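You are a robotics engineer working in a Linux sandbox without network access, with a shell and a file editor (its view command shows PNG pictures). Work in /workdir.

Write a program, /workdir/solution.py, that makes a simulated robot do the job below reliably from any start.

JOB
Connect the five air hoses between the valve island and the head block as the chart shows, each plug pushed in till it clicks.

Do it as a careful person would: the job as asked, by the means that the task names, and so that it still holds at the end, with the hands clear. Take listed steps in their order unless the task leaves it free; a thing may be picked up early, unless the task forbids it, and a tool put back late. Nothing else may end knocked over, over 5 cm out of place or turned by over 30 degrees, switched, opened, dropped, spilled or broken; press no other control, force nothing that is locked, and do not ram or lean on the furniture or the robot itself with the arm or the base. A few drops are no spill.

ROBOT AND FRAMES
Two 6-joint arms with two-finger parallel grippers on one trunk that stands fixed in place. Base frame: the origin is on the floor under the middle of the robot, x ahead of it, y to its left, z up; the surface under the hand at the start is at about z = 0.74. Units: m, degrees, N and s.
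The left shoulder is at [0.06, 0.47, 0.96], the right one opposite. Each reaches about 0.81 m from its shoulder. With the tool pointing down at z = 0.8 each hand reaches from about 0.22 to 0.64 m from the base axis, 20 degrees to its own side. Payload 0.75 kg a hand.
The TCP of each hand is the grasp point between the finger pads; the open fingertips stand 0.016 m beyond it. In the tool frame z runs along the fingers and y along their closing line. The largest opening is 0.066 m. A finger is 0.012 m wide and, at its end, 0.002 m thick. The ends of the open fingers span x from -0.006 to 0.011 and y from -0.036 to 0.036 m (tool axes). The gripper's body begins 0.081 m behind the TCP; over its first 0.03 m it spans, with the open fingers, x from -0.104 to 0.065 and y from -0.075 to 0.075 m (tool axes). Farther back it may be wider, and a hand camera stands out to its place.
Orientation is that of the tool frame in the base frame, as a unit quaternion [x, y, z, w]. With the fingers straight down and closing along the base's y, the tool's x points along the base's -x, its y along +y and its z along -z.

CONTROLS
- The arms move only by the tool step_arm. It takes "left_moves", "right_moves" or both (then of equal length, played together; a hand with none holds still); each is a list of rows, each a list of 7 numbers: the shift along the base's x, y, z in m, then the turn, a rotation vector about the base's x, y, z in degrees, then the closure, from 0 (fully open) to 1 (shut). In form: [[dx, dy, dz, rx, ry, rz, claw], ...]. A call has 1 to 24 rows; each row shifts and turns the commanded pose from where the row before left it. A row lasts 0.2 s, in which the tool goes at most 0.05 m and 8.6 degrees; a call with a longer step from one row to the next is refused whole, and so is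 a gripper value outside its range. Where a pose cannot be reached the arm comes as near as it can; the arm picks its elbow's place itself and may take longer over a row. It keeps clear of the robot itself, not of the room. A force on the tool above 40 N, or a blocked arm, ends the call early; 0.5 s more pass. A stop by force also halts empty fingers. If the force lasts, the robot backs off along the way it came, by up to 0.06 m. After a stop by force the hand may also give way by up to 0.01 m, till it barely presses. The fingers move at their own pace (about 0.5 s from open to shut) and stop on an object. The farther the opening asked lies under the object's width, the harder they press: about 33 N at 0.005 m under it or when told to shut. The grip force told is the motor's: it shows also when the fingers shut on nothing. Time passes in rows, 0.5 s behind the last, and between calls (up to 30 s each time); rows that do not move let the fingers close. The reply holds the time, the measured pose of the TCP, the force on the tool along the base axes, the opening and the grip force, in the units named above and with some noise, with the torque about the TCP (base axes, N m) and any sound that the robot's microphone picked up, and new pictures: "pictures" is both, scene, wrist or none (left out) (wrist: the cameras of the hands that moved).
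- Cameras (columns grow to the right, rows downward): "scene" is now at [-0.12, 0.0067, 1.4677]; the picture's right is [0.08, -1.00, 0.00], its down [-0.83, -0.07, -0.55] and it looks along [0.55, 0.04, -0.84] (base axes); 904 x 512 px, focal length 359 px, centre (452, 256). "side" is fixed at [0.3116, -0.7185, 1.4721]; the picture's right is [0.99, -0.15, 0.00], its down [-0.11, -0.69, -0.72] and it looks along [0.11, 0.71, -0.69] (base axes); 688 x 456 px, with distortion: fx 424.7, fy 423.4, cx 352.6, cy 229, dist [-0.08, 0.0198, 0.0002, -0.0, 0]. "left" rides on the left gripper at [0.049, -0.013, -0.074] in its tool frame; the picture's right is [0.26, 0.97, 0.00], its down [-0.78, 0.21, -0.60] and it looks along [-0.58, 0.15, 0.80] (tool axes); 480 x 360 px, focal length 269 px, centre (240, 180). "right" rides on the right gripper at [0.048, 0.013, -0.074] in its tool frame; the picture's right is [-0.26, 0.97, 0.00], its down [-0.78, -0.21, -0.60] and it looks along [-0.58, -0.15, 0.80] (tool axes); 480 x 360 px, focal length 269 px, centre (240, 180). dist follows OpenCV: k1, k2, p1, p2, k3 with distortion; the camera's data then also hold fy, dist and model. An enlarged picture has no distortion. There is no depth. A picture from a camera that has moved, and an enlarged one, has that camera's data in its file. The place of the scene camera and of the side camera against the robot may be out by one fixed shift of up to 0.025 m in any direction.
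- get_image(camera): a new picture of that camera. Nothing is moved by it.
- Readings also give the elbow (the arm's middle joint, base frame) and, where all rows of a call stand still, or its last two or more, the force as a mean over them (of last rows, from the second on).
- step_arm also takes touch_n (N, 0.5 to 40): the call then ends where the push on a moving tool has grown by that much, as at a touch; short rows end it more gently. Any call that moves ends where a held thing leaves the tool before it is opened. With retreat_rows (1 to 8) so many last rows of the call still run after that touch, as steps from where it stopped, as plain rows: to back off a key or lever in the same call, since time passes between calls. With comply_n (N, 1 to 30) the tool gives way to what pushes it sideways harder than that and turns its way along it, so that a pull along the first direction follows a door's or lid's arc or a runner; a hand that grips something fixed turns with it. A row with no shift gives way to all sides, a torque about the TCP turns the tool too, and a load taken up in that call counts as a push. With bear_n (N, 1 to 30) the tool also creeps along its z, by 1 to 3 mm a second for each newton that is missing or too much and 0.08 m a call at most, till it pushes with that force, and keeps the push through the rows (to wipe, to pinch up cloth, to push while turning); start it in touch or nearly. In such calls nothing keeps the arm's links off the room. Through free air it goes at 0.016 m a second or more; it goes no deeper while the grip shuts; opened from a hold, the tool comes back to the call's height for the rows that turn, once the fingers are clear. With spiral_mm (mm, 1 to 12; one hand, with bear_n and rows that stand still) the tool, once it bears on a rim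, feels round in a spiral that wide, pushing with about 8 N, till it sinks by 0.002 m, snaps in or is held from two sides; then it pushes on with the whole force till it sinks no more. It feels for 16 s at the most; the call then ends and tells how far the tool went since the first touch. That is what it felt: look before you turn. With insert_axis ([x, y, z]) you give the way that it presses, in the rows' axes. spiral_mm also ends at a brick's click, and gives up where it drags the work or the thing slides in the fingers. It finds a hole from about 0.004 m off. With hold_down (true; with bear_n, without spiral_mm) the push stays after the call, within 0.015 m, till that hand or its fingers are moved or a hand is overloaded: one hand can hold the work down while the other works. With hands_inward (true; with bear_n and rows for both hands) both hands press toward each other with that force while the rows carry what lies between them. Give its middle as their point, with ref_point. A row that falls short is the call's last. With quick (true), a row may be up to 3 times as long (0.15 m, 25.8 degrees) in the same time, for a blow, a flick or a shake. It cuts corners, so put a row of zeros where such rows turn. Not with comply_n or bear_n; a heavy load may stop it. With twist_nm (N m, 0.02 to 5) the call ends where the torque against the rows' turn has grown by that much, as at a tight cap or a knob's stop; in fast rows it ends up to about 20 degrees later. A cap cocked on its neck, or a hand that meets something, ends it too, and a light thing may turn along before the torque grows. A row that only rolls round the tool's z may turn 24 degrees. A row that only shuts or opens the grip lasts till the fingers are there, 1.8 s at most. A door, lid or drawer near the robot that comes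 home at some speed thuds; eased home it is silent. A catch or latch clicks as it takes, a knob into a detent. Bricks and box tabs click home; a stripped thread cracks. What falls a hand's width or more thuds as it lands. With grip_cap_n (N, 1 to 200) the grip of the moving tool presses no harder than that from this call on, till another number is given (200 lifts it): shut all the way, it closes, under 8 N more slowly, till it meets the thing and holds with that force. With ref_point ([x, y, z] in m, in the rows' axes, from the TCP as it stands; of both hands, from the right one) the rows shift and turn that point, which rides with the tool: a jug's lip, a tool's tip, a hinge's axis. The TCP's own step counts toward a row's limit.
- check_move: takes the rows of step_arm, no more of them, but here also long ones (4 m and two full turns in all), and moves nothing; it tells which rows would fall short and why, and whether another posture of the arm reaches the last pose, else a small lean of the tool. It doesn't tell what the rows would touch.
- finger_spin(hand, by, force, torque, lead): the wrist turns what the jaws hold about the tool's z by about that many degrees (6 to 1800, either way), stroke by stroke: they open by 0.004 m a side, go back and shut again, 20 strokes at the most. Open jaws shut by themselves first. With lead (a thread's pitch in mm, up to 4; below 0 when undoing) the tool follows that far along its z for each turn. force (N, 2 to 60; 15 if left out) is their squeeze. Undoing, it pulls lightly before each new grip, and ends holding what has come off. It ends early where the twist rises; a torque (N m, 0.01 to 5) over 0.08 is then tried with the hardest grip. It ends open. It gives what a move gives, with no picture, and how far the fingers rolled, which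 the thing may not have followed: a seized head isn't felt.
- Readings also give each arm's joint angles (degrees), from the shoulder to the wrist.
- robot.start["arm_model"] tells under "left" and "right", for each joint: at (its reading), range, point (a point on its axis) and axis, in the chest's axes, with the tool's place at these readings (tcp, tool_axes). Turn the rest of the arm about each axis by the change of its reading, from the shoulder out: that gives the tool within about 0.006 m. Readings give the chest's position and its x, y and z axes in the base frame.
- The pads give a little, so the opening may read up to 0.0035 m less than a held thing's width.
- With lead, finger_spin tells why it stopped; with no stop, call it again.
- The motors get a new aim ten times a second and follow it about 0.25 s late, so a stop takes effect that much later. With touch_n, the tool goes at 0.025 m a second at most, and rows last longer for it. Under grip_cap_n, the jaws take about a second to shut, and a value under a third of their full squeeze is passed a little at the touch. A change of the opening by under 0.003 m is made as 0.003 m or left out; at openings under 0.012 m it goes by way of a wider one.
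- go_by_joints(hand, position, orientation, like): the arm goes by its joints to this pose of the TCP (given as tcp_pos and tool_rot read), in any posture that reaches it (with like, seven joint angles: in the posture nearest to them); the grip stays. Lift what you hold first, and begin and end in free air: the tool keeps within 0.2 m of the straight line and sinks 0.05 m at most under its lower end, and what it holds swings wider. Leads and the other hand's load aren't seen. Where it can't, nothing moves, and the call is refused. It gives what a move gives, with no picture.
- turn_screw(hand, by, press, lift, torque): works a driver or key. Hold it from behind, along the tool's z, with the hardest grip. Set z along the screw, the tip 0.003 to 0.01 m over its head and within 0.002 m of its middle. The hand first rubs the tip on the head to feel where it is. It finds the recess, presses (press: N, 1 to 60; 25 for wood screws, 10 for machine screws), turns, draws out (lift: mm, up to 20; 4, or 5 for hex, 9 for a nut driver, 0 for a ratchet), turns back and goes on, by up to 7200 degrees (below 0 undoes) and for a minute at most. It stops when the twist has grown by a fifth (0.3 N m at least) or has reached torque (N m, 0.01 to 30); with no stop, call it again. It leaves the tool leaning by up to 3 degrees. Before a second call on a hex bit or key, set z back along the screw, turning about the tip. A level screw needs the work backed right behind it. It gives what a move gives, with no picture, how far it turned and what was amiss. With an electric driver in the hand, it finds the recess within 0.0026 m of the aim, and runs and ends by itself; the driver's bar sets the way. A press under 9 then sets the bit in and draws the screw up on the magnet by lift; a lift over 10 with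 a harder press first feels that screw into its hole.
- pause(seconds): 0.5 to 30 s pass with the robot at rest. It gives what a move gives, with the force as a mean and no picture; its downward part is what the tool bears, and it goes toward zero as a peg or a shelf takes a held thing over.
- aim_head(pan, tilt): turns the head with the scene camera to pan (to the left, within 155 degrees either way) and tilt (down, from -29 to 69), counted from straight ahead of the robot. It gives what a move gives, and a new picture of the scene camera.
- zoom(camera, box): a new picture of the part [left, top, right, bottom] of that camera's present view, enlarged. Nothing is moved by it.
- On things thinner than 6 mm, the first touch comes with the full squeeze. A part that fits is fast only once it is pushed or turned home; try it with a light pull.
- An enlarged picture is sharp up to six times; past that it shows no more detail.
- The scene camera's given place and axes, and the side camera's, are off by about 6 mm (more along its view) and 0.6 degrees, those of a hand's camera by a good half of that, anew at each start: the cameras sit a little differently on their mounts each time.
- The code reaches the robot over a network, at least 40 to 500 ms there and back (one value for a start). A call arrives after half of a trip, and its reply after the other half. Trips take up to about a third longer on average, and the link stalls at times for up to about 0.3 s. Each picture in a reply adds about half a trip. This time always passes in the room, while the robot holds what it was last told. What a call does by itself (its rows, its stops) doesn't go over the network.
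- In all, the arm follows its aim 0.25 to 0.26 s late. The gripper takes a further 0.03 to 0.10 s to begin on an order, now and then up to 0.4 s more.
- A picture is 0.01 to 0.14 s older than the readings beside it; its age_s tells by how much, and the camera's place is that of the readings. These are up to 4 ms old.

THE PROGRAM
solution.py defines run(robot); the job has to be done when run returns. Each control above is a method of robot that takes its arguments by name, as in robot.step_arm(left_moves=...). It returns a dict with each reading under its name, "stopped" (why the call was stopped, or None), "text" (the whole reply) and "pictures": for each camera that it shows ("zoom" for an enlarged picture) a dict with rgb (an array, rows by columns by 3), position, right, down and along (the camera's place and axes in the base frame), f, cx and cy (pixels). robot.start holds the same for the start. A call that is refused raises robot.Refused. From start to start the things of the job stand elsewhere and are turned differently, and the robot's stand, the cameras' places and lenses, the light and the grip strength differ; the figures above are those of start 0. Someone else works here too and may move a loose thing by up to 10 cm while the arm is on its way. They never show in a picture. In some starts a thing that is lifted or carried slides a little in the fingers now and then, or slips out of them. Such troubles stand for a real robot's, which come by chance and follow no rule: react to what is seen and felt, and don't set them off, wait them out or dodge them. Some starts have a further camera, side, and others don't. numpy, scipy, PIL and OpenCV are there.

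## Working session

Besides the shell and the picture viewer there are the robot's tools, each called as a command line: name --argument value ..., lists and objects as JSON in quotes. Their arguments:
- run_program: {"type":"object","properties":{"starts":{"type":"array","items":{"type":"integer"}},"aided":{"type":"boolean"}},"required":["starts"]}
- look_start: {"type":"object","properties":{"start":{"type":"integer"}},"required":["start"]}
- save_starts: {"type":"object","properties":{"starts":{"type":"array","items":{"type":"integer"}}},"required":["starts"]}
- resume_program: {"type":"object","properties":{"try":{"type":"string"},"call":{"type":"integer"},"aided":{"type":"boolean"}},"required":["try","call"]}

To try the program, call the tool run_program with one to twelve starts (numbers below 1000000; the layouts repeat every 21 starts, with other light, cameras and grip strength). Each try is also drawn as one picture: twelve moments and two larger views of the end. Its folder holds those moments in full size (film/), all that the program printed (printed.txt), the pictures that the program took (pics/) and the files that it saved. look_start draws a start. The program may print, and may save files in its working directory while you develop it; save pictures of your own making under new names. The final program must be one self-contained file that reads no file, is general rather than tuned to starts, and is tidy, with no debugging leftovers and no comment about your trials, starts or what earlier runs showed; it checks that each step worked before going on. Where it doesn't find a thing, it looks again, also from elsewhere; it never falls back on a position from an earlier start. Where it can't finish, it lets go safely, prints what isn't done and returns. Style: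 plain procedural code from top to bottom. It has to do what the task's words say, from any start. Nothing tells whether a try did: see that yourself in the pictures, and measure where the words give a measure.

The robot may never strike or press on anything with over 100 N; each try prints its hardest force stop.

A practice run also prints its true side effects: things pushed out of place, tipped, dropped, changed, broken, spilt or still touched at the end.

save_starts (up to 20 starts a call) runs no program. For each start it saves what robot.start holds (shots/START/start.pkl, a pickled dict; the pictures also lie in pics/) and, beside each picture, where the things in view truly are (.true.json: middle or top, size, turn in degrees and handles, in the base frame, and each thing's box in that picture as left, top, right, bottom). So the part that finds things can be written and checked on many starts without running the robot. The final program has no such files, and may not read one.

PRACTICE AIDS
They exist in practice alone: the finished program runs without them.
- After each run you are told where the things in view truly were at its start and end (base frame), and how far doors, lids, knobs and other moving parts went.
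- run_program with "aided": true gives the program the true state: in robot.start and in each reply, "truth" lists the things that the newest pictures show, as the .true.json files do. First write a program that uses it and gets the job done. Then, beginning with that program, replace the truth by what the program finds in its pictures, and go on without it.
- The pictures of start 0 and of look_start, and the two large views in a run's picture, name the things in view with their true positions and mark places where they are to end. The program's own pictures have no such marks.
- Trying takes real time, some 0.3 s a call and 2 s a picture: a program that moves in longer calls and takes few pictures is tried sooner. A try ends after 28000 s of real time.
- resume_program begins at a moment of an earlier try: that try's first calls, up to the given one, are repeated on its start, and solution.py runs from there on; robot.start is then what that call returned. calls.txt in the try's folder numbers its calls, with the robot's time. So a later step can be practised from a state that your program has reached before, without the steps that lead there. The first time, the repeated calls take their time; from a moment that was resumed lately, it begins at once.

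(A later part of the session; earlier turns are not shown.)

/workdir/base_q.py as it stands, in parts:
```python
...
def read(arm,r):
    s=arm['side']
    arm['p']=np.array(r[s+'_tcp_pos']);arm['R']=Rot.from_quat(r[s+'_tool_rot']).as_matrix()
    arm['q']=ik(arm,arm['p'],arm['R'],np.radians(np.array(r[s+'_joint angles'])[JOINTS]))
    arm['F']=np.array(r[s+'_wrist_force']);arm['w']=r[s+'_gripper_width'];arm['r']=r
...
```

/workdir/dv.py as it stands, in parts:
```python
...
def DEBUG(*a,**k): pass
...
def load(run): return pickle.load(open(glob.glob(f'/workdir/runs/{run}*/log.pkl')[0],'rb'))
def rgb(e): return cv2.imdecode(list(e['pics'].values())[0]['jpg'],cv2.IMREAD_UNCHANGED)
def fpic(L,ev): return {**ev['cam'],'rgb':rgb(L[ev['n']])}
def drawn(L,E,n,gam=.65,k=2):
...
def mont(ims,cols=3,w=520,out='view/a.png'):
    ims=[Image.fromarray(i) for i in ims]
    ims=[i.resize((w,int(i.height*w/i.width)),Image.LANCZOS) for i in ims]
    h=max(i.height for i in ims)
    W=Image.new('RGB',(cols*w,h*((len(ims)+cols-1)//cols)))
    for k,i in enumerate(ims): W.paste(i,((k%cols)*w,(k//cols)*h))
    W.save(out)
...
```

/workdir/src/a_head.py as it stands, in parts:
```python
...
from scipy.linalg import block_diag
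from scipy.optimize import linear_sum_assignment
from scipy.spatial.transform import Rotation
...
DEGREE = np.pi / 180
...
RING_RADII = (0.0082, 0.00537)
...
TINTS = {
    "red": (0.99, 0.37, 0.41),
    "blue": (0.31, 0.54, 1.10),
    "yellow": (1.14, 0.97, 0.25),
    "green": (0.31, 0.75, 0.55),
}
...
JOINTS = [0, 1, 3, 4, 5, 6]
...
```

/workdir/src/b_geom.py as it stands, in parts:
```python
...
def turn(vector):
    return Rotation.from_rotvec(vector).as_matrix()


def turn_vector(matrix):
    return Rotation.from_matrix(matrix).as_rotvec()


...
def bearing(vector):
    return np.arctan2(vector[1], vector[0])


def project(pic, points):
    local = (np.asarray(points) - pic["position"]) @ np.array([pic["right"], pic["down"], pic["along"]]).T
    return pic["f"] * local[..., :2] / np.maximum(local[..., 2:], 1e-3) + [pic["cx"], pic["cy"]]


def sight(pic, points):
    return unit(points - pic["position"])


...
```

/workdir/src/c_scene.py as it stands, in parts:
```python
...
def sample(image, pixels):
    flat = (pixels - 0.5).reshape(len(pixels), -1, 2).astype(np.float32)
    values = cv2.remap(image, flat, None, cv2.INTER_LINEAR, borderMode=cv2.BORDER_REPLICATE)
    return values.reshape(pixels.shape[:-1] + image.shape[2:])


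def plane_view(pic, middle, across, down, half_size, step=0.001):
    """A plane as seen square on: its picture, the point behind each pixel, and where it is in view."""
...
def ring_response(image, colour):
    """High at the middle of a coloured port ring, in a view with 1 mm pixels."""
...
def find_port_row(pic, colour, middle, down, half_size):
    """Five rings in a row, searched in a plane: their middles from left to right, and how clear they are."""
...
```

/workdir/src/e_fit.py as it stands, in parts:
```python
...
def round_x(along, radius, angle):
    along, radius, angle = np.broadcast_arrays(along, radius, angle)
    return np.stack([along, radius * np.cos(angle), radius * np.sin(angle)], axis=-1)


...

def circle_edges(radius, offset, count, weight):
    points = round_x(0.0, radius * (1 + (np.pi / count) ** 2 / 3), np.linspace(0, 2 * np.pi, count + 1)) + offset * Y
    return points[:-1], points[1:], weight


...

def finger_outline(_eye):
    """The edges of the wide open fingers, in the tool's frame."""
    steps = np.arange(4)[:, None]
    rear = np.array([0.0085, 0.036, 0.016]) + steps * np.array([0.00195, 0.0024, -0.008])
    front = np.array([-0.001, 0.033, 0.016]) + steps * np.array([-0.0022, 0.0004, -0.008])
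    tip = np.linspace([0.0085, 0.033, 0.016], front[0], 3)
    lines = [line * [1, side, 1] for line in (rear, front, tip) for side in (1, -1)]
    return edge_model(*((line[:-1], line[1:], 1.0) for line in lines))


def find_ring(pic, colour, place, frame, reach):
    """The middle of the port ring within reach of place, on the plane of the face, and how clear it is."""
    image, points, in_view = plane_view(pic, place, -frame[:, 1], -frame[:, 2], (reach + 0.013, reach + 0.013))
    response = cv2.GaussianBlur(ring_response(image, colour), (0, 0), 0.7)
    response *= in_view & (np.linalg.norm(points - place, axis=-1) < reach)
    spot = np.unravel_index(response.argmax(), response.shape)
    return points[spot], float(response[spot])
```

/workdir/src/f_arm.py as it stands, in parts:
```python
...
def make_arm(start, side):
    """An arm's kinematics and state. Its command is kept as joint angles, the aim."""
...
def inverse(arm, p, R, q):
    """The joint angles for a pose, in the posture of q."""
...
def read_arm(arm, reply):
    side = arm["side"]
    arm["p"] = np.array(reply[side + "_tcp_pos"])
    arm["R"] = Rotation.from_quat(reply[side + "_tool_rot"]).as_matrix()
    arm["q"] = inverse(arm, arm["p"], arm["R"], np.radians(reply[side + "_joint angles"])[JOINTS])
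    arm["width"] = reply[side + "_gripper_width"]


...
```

```bash
cd /workdir; cat > a4.py <<'E'
from dv import *
np.set_printoptions(precision=2,suppress=True,linewidth=220,formatter={'float':lambda x:'%7.2f'%x})
for run,lo,hi,side in (('011_start0',62,72,'right'),('011_start0',86,92,'right'),('011_start0',107,113,'right'),('011_start34',76,84,'right')):
    L,E=load(run)
    st=dict(L[0]);st['pictures']=L[0]['pics'];arm=make_arm(st,side)
    p,R=arm['p'].copy(),arm['R'].copy();co=qo=arm['q']
    for e in L[1:hi+1]:
        rows=e['call'][1].get(side+'_moves')
        if not rows: continue
        for r in rows: p=p+r[:3];R=turn(np.radians(r[3:6]))@R
        read_arm(arm,e)
        if e['stopped']: p,R=arm['p'].copy(),arm['R'].copy()
        c=inverse(arm,p,R,arm['q'])
        if e['n']>=lo: print(e['n'],'raw',np.array(e[side+'_joint angles'])[JOINTS],'dcmd',np.degrees(c-co),'dq',np.degrees(arm['q']-qo),'ik-raw',np.degrees(arm['q'])-np.array(e[side+'_joint angles'])[JOINTS])
        co,qo=c,arm['q']
    print()
E
python3 a4.py
```

```text
62 raw [  55.20   47.00   80.80  -43.80   40.80   84.00] dcmd [   1.27   -3.00    0.46   10.59    2.67   -6.46] dq [   0.53   -1.45    0.36   10.30    2.45   -6.27] ik-raw [  -0.00   -0.09    0.13   -0.01   -0.12    0.04]
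63 raw [  54.20   47.60   78.90  -42.70   40.70   82.00] dcmd [  -1.67    2.45   -3.44    1.07    0.32   -2.34] dq [  -1.00    0.66   -1.98    1.02   -0.00   -1.96] ik-raw [  -0.00   -0.03    0.05   -0.09   -0.02    0.08]
65 raw [  52.90   49.20   75.30  -39.50   41.90   77.80] dcmd [  -1.43    1.53   -3.71    3.49    1.22   -4.75] dq [  -1.26    1.64   -3.75    3.27    1.39   -4.17] ik-raw [   0.03    0.01   -0.10   -0.02    0.17    0.11]
67 raw [  52.10   50.00   73.50  -37.90   42.30   74.40] dcmd [  -0.79    0.60   -1.60    1.65    0.23   -3.13] dq [  -0.89    0.67   -1.62    1.51    0.18   -3.41] ik-raw [  -0.06   -0.12    0.08   -0.12   -0.05    0.11]
68 raw [  51.70   50.40   72.60  -37.40   42.40   73.40] dcmd [  -0.41    0.52   -1.19    0.61    0.28   -0.95] dq [  -0.40    0.41   -0.92    0.63    0.09   -1.10] ik-raw [  -0.06   -0.11    0.06    0.01   -0.07    0.01]
69 raw [  51.40   50.90   71.10  -36.10   43.30   72.20] dcmd [  -0.25    0.40   -0.88    0.33    0.28   -0.49] dq [  -0.29    0.54   -1.41    1.40    0.92   -1.32] ik-raw [  -0.05   -0.07    0.15    0.12   -0.05   -0.11]
70 raw [  51.10   51.10   71.00  -36.60   42.60   72.30] dcmd [  -0.23    0.28   -0.47   -0.61   -0.38    0.52] dq [  -0.23    0.20   -0.21   -0.61   -0.61    0.22] ik-raw [   0.02   -0.07    0.04    0.00    0.04    0.01]
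71 raw [  50.20   51.30   70.40  -37.20   42.70   72.50] dcmd [  -0.83    0.03   -0.29   -0.16    0.00   -0.15] dq [  -0.97    0.19   -0.59   -0.60    0.07    0.16] ik-raw [  -0.04   -0.08    0.05    0.01    0.01   -0.03]
72 raw [  50.10   52.10   69.00  -36.10   43.10   71.50] dcmd [  -1.58    1.12   -2.54    0.73    0.55   -1.90] dq [  -0.02    0.75   -1.20    0.90    0.25   -0.80] ik-raw [   0.04   -0.13    0.25   -0.19   -0.14    0.18]

86 raw [  52.20   49.60   73.60  -36.10   42.90   73.80] dcmd [  -1.62    2.00   -4.10    3.37    1.81   -3.97] dq [  -1.64    2.02   -3.97    3.13    1.54   -3.73] ik-raw [  -0.02   -0.06    0.11   -0.11   -0.04    0.10]
88 raw [  51.50   50.30   71.80  -34.60   43.50   71.70] dcmd [  -0.58    0.77   -1.61    0.94    0.49   -1.49] dq [  -0.71    0.71   -1.75    1.69    0.57   -2.23] ik-raw [  -0.03   -0.06    0.15    0.08   -0.07   -0.03]
89 raw [  51.10   51.00   70.90  -34.70   43.60   71.00] dcmd [  -0.35    0.65   -1.16   -0.23    0.28   -0.52] dq [  -0.30    0.70   -0.96   -0.39    0.19   -0.50] ik-raw [   0.07   -0.06    0.10   -0.22    0.02    0.17]
90 raw [  50.90   51.50   69.60  -34.20   43.90   70.70] dcmd [  -0.26    0.35   -0.84    0.66    0.24   -0.41] dq [  -0.28    0.46   -1.08    0.56    0.10   -0.22] ik-raw [  -0.02   -0.10    0.31   -0.16   -0.19    0.25]
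91 raw [  50.60   51.60   69.60  -34.00   43.80   70.40] dcmd [  -0.23    0.30   -0.64    0.21    0.30   -0.62] dq [  -0.23    0.06   -0.11    0.20    0.05   -0.51] ik-raw [   0.05   -0.14    0.20   -0.16   -0.04    0.05]
92 raw [  49.80   51.60   69.20  -34.20   44.10   69.80] dcmd [  -0.77   -0.06   -0.11   -0.23   -0.05    0.00] dq [  -0.85    0.08   -0.48    0.07    0.28   -0.70] ik-raw [   0.00   -0.06    0.12    0.12   -0.05   -0.05]

107 raw [  51.80   50.10   71.90  -33.00   44.10   70.80] dcmd [  -1.56    1.62   -3.78    3.66    1.40   -5.11] dq [  -1.54    1.84   -4.07    3.66    1.35   -5.32] ik-raw [   0.04   -0.05    0.14   -0.13    0.02    0.12]
109 raw [  51.40   50.40   71.60  -34.00   43.60   71.30] dcmd [  -0.32    0.34   -0.51   -1.54   -0.46    1.35] dq [  -0.45    0.29   -0.41   -0.76   -0.49    0.38] ik-raw [  -0.01   -0.06    0.03    0.11    0.03    0.01]
110 raw [  51.20   50.90   70.40  -34.30   44.30   70.90] dcmd [  -0.37    0.58   -1.20    0.15    0.66   -1.25] dq [  -0.17    0.48   -1.04   -0.61    0.58   -0.27] ik-raw [   0.02   -0.08    0.19   -0.20   -0.10    0.14]
111 raw [  50.60   51.30   69.50  -33.00   44.50   69.60] dcmd [  -0.35    0.42   -0.83    0.88    0.17   -0.71] dq [  -0.65    0.33   -0.87    1.54    0.14   -1.46] ik-raw [  -0.03   -0.15    0.21    0.05   -0.16   -0.02]
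112 raw [  50.60   51.80   68.70  -33.60   44.80   69.60] dcmd [  -0.11    0.44   -0.76   -0.44    0.21    0.39] dq [   0.01    0.66   -1.09   -0.60    0.60    0.05] ik-raw [  -0.01    0.01   -0.07    0.05    0.14    0.03]
113 raw [  49.70   51.80   68.60  -33.90   44.50   69.80] dcmd [  -0.90    0.14   -0.51   -0.09    0.06   -0.30] dq [  -0.93   -0.04    0.02   -0.31   -0.46    0.21] ik-raw [  -0.05   -0.03    0.05    0.04   -0.02    0.04]

76 raw [  47.30   43.70   79.00  -17.50   41.10   55.40] dcmd [   2.19   -3.31    6.58   -1.86   -2.63    4.03] dq [   2.20   -3.51    6.51   -2.05   -2.47    4.14] ik-raw [   0.06    0.04    0.03   -0.08    0.06    0.07]
77 raw [  46.30   44.90   76.00  -16.00   42.30   53.00] dcmd [  -1.66    2.74   -3.87    1.70    1.30   -2.97] dq [  -1.04    1.21   -3.18    1.55    1.32   -2.42] ik-raw [   0.02    0.06   -0.15   -0.02    0.17    0.05]
79 raw [  44.90   46.50   72.90  -14.30   43.80   50.00] dcmd [  -1.35    1.66   -3.15    1.48    1.41   -2.44] dq [  -1.44    1.57   -3.04    1.80    1.33   -3.11] ik-raw [  -0.02    0.02   -0.09    0.07    0.01   -0.06]
81 raw [  44.30   47.80   70.60  -13.50   44.40   49.20] dcmd [  -0.37    1.26   -2.16    0.19    0.75   -0.47] dq [  -0.54    1.32   -2.30    0.71    0.76   -0.80] ik-raw [   0.04    0.04   -0.09   -0.01    0.17   -0.06]
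82 raw [  44.10   48.40   69.60  -13.90   44.80   49.10] dcmd [  -0.27    0.68   -1.30   -0.34    0.56   -0.36] dq [  -0.26    0.55   -0.91   -0.39    0.26   -0.08] ik-raw [  -0.02   -0.01    0.00   -0.00    0.03   -0.04]
83 raw [  44.10   48.80   68.70  -13.70   45.60   48.80] dcmd [  -0.19    0.50   -1.05    0.51    0.53   -0.45] dq [   0.06    0.54   -0.96    0.12    0.73   -0.13] ik-raw [   0.04    0.13   -0.06   -0.08   -0.04    0.13]
84 raw [  44.20   49.40   67.80  -13.20   46.30   48.30] dcmd [  -0.35    0.44   -0.99    0.27    0.32   -0.61] dq [   0.05    0.47   -0.88    0.52    0.78   -0.61] ik-raw [  -0.01   -0.00   -0.04   -0.06    0.05    0.02]
```

```bash
cd /workdir; python3 - <<'E'
s=open('src/e_fit.py').read()
a=s.index('def circle_edges');b=s.index('def finger_outline')
s=s[:a]+s[b:]
s+='''

def ring_sights(pic, chroma, place, frame, window):
    """The lines of sight to points on a ring's outer and inner edge, each looked for within a window, and their radii."""
    angles = np.radians(np.arange(0, 360, 9))
    offsets = np.linspace(-window, window, 31)
    sights, radii = [], []
    for radius, sign in zip(RING_RADII, (-1, 1)):
        points = place + round_x(0.0, radius + offsets, angles[:, None]) @ frame.T
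        rise = sign * np.gradient(sample(chroma, project(pic, points)), axis=1)
        peaks = rise.max(axis=1)
        near_peak = abs(np.arange(len(offsets)) - rise.argmax(axis=1)[:, None]) <= 6
        weights = np.maximum(rise - 0.5 * peaks[:, None], 0) * near_peak + 1e-9
        clear = peaks > max(0.5 * np.percentile(peaks, 80), 0)
        edge = np.average(points, axis=1, weights=np.broadcast_to(weights[..., None], points.shape))
        sights.append(sight(pic, edge[clear]))
        radii += [radius] * int(clear.sum())
    return np.vstack(sights), np.array(radii)


def fit_rings(pic, colour, place, frame, offsets, doubt):
    """Fit rings at these offsets along a face: the face's place and frame, and the share of their edges that fit.

    doubt is the angle by which the frame may be off.
    """
    tint = np.float32(TINTS[colour]) - np.float32(np.mean(TINTS[colour]))
    chroma = cv2.GaussianBlur(pic["rgb"].astype(np.float32) @ tint, (0, 0), 1.0)
    step = np.zeros(7)
    for window, noise in ((0.0025, 0.0004), (0.0013, 0.00015), (0.0009, 0.00008)):
        turned = turn(step[3:6]) @ frame
        finds = [ring_sights(pic, chroma, place + step[:3] + offset * turned[:, 1], turned, window) for offset in offsets]
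        sights, radii = (np.concatenate(part) for part in zip(*finds))
        middles = np.repeat(offsets, [len(find[1]) for find in finds])

        def misses(step):
            axes = turn(step[3:6]) @ frame
            eye, rays = (pic["position"] - place - step[:3]) @ axes, sights @ axes
            hits = eye - rays * (eye[0] / rays[:, :1])
            miss = np.hypot(hits[:, 1] - middles, hits[:, 2]) - radii - step[6] * np.sign(radii - np.mean(RING_RADII))
            return np.arcsinh(2 * np.tanh(miss / noise / 2))

        def costs(step):
            return np.r_[misses(step), step[:3] / 0.005, step[3:6] / doubt, step[6] / 0.0002]

        step = least_squares(costs, step, x_scale=[0.001] * 3 + [0.01] * 3 + [0.0001]).x
    DEBUG("rings", pic=pic, start=(place, frame), step=step, offsets=offsets, doubt=doubt, colour=colour)
    return place + step[:3], turn(step[3:6]) @ frame, float((abs(misses(step)) < 1.2).sum() / (80 * len(offsets)))
'''
open('src/e_fit.py','w').write(s)
s=open('src/a_head.py').read()
s=s.replace("import linear_sum_assignment","import least_squares, linear_sum_assignment")
open('src/a_head.py','w').write(s)
E
cat > t4.py <<'E'
from dv import *
import time
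np.set_printoptions(precision=2,suppress=True,linewidth=220,formatter={'float':lambda x:'%7.2f'%x})
ims=[]
for run in ('011_start0','011_start33','011_start34'):
    L,E=load(run)
    for ev in E:
        if ev['kind']!='fit' or ev['name'] not in('<lambda>','ring_outline'): continue
        n=ev['n'];side=L[n]['call'][1]['camera'];col='blue' if side=='left' else 'yellow'
        if L[n]['call'][0]!='zoom' or n>110 and n<190: continue
        pic=fpic(L,ev);place,frame=ev['end'];t=time.time()
        place,cl=find_ring(pic,col,place,frame,.012)
        p1,f1,s1=fit_rings(pic,col,place,frame,[0.0],5*DEGREE)
        out=f'{run} {n} {side} {cl:.2f} single {s1:.2f} {p1*1000} {np.degrees([np.arcsin(f1[2,0]),bearing(f1[:,0])])}'
        if ev['name']=='<lambda>':
            p2,f2,s2=fit_rings(pic,col,p1,f1,[-.042,0,.042],5*DEGREE)
            out+=f' multi {s2:.2f} {(p2-p1)*1000} {np.degrees([np.arcsin(f2[2,0]),bearing(f2[:,0]),np.arcsin(f2[2,1])])}'
        print(out,round(time.time()-t,2))
E
OMP_NUM_THREADS=1 python3 t4.py
```

```text
011_start0 14 left 0.45 single 1.00 [ 534.42  168.58  780.75] [   1.14   -1.13] multi 0.49 [  -3.18   -0.33    1.14] [   4.38   -2.66    0.22] 0.28
011_start0 16 left 0.44 single 1.00 [ 534.31  127.80  780.77] [   1.65   -0.83] multi 0.70 [  -4.02   -0.42    1.63] [   4.89   -0.80    1.03] 0.32
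011_start0 18 left 0.46 single 1.00 [ 534.56   86.58  780.60] [   1.66   -0.58] multi 0.70 [  -4.21   -0.50    1.78] [   4.97   -0.43    1.02] 0.32
011_start0 20 left 0.45 single 1.00 [ 534.15   45.42  780.62] [   1.54   -0.51] multi 0.68 [  -4.03   -0.42    1.73] [   4.74   -0.24    1.08] 0.28
011_start0 22 left 0.40 single 1.00 [ 534.01    4.58  780.97] [   2.20   -0.16] multi 0.53 [  -2.43   -0.22    0.97] [   4.68    1.38    1.59] 0.34
011_start0 28 right 0.35 single 0.97 [ 533.34  -59.72  780.41] [   3.62   -2.03] multi 0.54 [  -2.16    0.01    0.23] [   7.64   -1.57   -1.01] 0.35
011_start0 30 right 0.43 single 0.99 [ 534.04 -103.78  780.12] [  -0.66    2.34] multi 0.68 [  -4.40    0.66    0.74] [   5.82    1.17   -0.69] 0.27
011_start0 33 right 0.41 single 1.00 [ 533.68 -146.82  778.66] [   0.21    1.45] multi 0.70 [  -4.01    0.59    1.67] [   3.53    1.20   -0.85] 0.23
011_start0 35 right 0.42 single 0.99 [ 533.38 -187.79  778.18] [  -0.02    2.01] multi 0.69 [  -4.27    0.22    1.50] [   4.14    1.22   -0.67] 0.29
011_start0 37 right 0.40 single 1.00 [ 533.70 -229.77  778.63] [   0.40    0.80] multi 0.53 [  -3.70    0.47    1.10] [   4.42    2.05   -0.67] 0.32
011_start0 59 right 0.04 single 0.34 [ 522.19  -60.32  781.67] [  11.60   -2.08] 0.12
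011_start0 61 right 0.12 single 0.44 [ 531.25  -61.73  780.65] [   3.92    2.57] 0.16
011_start0 64 right 0.05 single 0.17 [ 518.57  -68.97  773.69] [  12.01    1.29] 0.17
011_start0 66 right 0.08 single 0.28 [ 521.43  -60.51  782.45] [   9.18   -3.66] 0.16
011_start0 85 right 0.11 single 0.50 [ 531.59  -62.48  780.17] [   4.34    1.22] 0.16
011_start0 87 right 0.09 single 0.28 [ 521.07  -61.04  782.87] [   6.23   -3.63] 0.18
011_start0 106 right 0.09 single 0.36 [ 524.63  -61.15  781.78] [   7.63   -5.45] 0.1
011_start0 108 right 0.14 single 0.44 [ 530.52  -63.34  780.41] [   0.82    4.24] 0.19
011_start33 14 left 0.43 single 1.00 [ 532.34  178.56  777.30] [   0.13    0.82] multi 0.52 [  -3.71   -0.40    1.59] [   3.83   -0.37   -2.10] 0.34
011_start33 16 left 0.43 single 0.99 [ 532.59  136.56  777.07] [   0.13    0.55] multi 0.68 [  -4.59   -0.53    1.88] [   4.16    1.26   -1.28] 0.7
011_start33 18 left 0.46 single 0.99 [ 533.02   94.26  777.31] [  -0.02    1.13] multi 0.68 [  -4.87   -0.09    2.04] [   4.41    1.15   -1.25] 0.47
011_start33 20 left 0.42 single 1.00 [ 533.68   51.88  776.69] [  -1.21    0.90] multi 0.68 [  -4.56   -0.53    2.06] [   3.10    1.20   -1.13] 0.35
011_start33 22 left 0.43 single 0.99 [ 534.04    9.25  776.86] [  -0.67    0.66] multi 0.51 [  -5.18    0.10    2.25] [   3.29   -0.33   -2.01] 0.45
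011_start34 14 left 0.44 single 1.00 [ 535.49  190.22  774.23] [  -2.81    5.92] multi 0.45 [  -3.56   -0.11    2.17] [   0.45    4.64   -3.76] 0.74
011_start34 16 left 0.45 single 1.00 [ 534.05  147.92  772.99] [  -3.26    6.30] multi 0.67 [  -4.72   -0.51    2.98] [   0.61    5.73   -2.87] 0.35
011_start34 18 left 0.42 single 0.99 [ 534.30  108.05  771.74] [  -3.03    5.98] multi 0.68 [  -4.72   -0.69    2.59] [   0.92    5.66   -2.70] 0.46
011_start34 20 left 0.44 single 0.96 [ 535.26   66.28  771.66] [  -3.03    5.87] multi 0.65 [  -4.42   -0.51    2.14] [   1.09    5.67   -2.43] 0.3
011_start34 22 left 0.44 single 0.95 [ 535.09   22.77  771.26] [  -3.93    5.02] multi 0.53 [  -3.39   -0.28    1.73] [  -0.31    5.87   -2.28] 0.39
011_start34 28 right 0.38 single 0.99 [ 532.59  -77.83  771.00] [  -4.66   -0.83] multi 0.53 [  -3.11    0.11    2.33] [  -1.97   -0.57    0.99] 0.32
011_start34 30 right 0.40 single 0.99 [ 535.78 -122.57  770.61] [  -3.96   -1.87] multi 0.68 [  -3.74    0.17    2.32] [  -0.41   -2.08    0.11] 0.33
011_start34 32 right 0.40 single 0.99 [ 535.63 -165.08  770.46] [  -3.70   -2.42] multi 0.71 [  -3.87    0.32    2.40] [  -0.24   -2.47   -0.00] 0.32
011_start34 34 right 0.39 single 0.99 [ 536.08 -208.14  770.46] [  -3.76   -2.38] multi 0.68 [  -3.87    0.14    2.40] [  -0.35   -2.14    0.41] 0.38
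011_start34 36 right 0.37 single 0.99 [ 535.91 -249.97  770.99] [  -2.61   -2.44] multi 0.56 [  -3.41    0.28    2.06] [  -0.11   -2.60    0.20] 0.29
011_start34 64 right 0.46 single 0.97 [ 536.86  -80.92  770.85] [  -4.84   -1.26] 0.11
011_start34 66 right 0.36 single 0.79 [ 536.43  -79.98  772.52] [  -4.66   -1.63] 0.08
011_start34 78 right 0.48 single 0.99 [ 536.78  -80.74  771.55] [  -4.52   -1.65] 0.08
011_start34 80 right 0.44 single 0.84 [ 536.36  -79.82  772.42] [  -4.79   -1.14] 0.09
011_start34 92 right 0.48 single 0.99 [ 536.44  -80.34  771.59] [  -4.44   -1.17] 0.09
011_start34 94 right 0.43 single 0.84 [ 536.05  -79.83  772.21] [  -4.67   -1.49] 0.09
011_start34 106 right 0.48 single 0.97 [ 536.73  -80.48  771.67] [  -4.28   -1.56] 0.11
011_start34 108 right 0.36 single 0.74 [ 536.09  -79.38  772.53] [  -4.60   -1.35] 0.11
011_start34 192 left 0.36 single 0.76 [ 534.49  147.07  773.38] [  -4.08    5.36] 0.12
011_start34 194 left 0.39 single 0.88 [ 534.72  147.74  775.02] [  -2.91    5.51] 0.09
```

```bash
cd /workdir; cat > t4.py <<'E'
import dv
from dv import *
np.set_printoptions(precision=2,suppress=True,linewidth=220,formatter={'float':lambda x:'%7.2f'%x})
S=[]
dv.DEBUG=lambda kind,**k:S.append(k['step'])
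cases=[]
for run in ('011_start0','011_start33','011_start34'):
    L,E=load(run)
    for ev in E:
        if ev['kind']!='fit' or ev['name']!='<lambda>' or L[ev['n']]['call'][0]!='zoom' or ev['n'] not in (16,18,20,30,32,33,34,35): continue
        n=ev['n'];side=L[n]['call'][1]['camera'];col='blue' if side=='left' else 'yellow'
        pic=fpic(L,ev);place,frame=ev['end']
        cases.append((pic,col,find_ring(pic,col,place,frame,.012)[0],frame))
for rad in ((.0080,.0052),(.0079,.0052),(.0078,.0051)):
    dv.RING_RADII=rad;o=[]
    for pic,col,place,frame in cases:
        p1,f1,s1=fit_rings(pic,col,place,frame,[0.0],5*DEGREE)
        p2,f2,s2=fit_rings(pic,col,p1,f1,[-.042,0,.042],5*DEGREE)
        o.append([col=='blue',s1,s2,(p2-p1)@sight(pic,p1)*1000,*np.degrees(turn_vector(f2@f1.T))[1:],S[-1][6]*1000,S[-2][6]*1000])
    o=np.array(o)
    for b in (0,1): print(rad,o[o[:,0]==b].mean(0),o[o[:,0]==b].std(0))
E
OMP_NUM_THREADS=1 python3 t4.py
```

```text
(0.008, 0.0052) [   0.00    1.00    0.99   -0.73   -0.72    0.16   -0.06   -0.06] [   0.00    0.01    0.01    0.13    0.27    0.27    0.01    0.02]
(0.008, 0.0052) [   1.00    0.99    0.98   -0.83   -0.65   -0.19    0.08    0.08] [   0.00    0.01    0.02    0.34    0.55    0.18    0.02    0.02]
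(0.0079, 0.0052) [   0.00    1.00    0.99    0.33    0.53    0.03   -0.01   -0.02] [   0.00    0.00    0.01    0.07    0.24    0.40    0.01    0.01]
(0.0079, 0.0052) [   1.00    0.99    0.98    0.25    0.46   -0.30    0.12    0.12] [   0.00    0.01    0.02    0.26    0.41    0.31    0.01    0.01]
(0.0078, 0.0051) [   0.00    0.99    0.89    2.41    2.84    0.13   -0.03   -0.04] [   0.00    0.01    0.02    0.12    0.58    0.32    0.02    0.02]
(0.0078, 0.0051) [   1.00    1.00    0.90    2.43    2.50   -0.35    0.11    0.10] [   0.00    0.01    0.02    0.26    0.42    0.21    0.02    0.01]
```

```bash
cd /workdir; sed -i 's/^RING_RADII = .*/RING_RADII = (0.00793, 0.0052)/' src/a_head.py; cat > t5.py <<'E'
from dv import *
L,E=load('011_start33');ims=[]
for n in range(23,len(L)):
    if L[n]['pics']:
        pic=dict(list(L[n]['pics'].values())[0]);pic['rgb']=rgb(L[n])
        for mid in ([.53,-.15,.78],):
            row,sc=find_port_row(pic,'yellow',np.array(mid),-Z,(.16,.07));print(n,sc,row.ravel())
            im,pts,v=plane_view(pic,np.array(mid),-Y,-Z,(.16,.07))
            r=ring_response(im,'yellow');print(r.max())
            ims+=[drawn(L,E,n),im.astype('uint8'),np.dstack([np.clip(r*1500,0,255)]*3).astype('uint8')]
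mont(ims)
E
OMP_NUM_THREADS=1 python3 t5.py
```

```text
26 0.12580367922782898 [ 0.53  -0.061  0.779  0.53  -0.102  0.785  0.53  -0.142  0.791  0.53  -0.182  0.797  0.53  -0.223  0.803]
0.20589578
28 0.18316353857517242 [ 0.53  -0.06   0.781  0.53  -0.101  0.787  0.53  -0.141  0.793  0.53  -0.181  0.799  0.53  -0.222  0.805]
0.2032644
30 0.07795798778533936 [ 0.53  -0.065  0.788  0.53  -0.102  0.794  0.53  -0.139  0.8    0.53  -0.176  0.806  0.53  -0.213  0.812]
0.14826125
```

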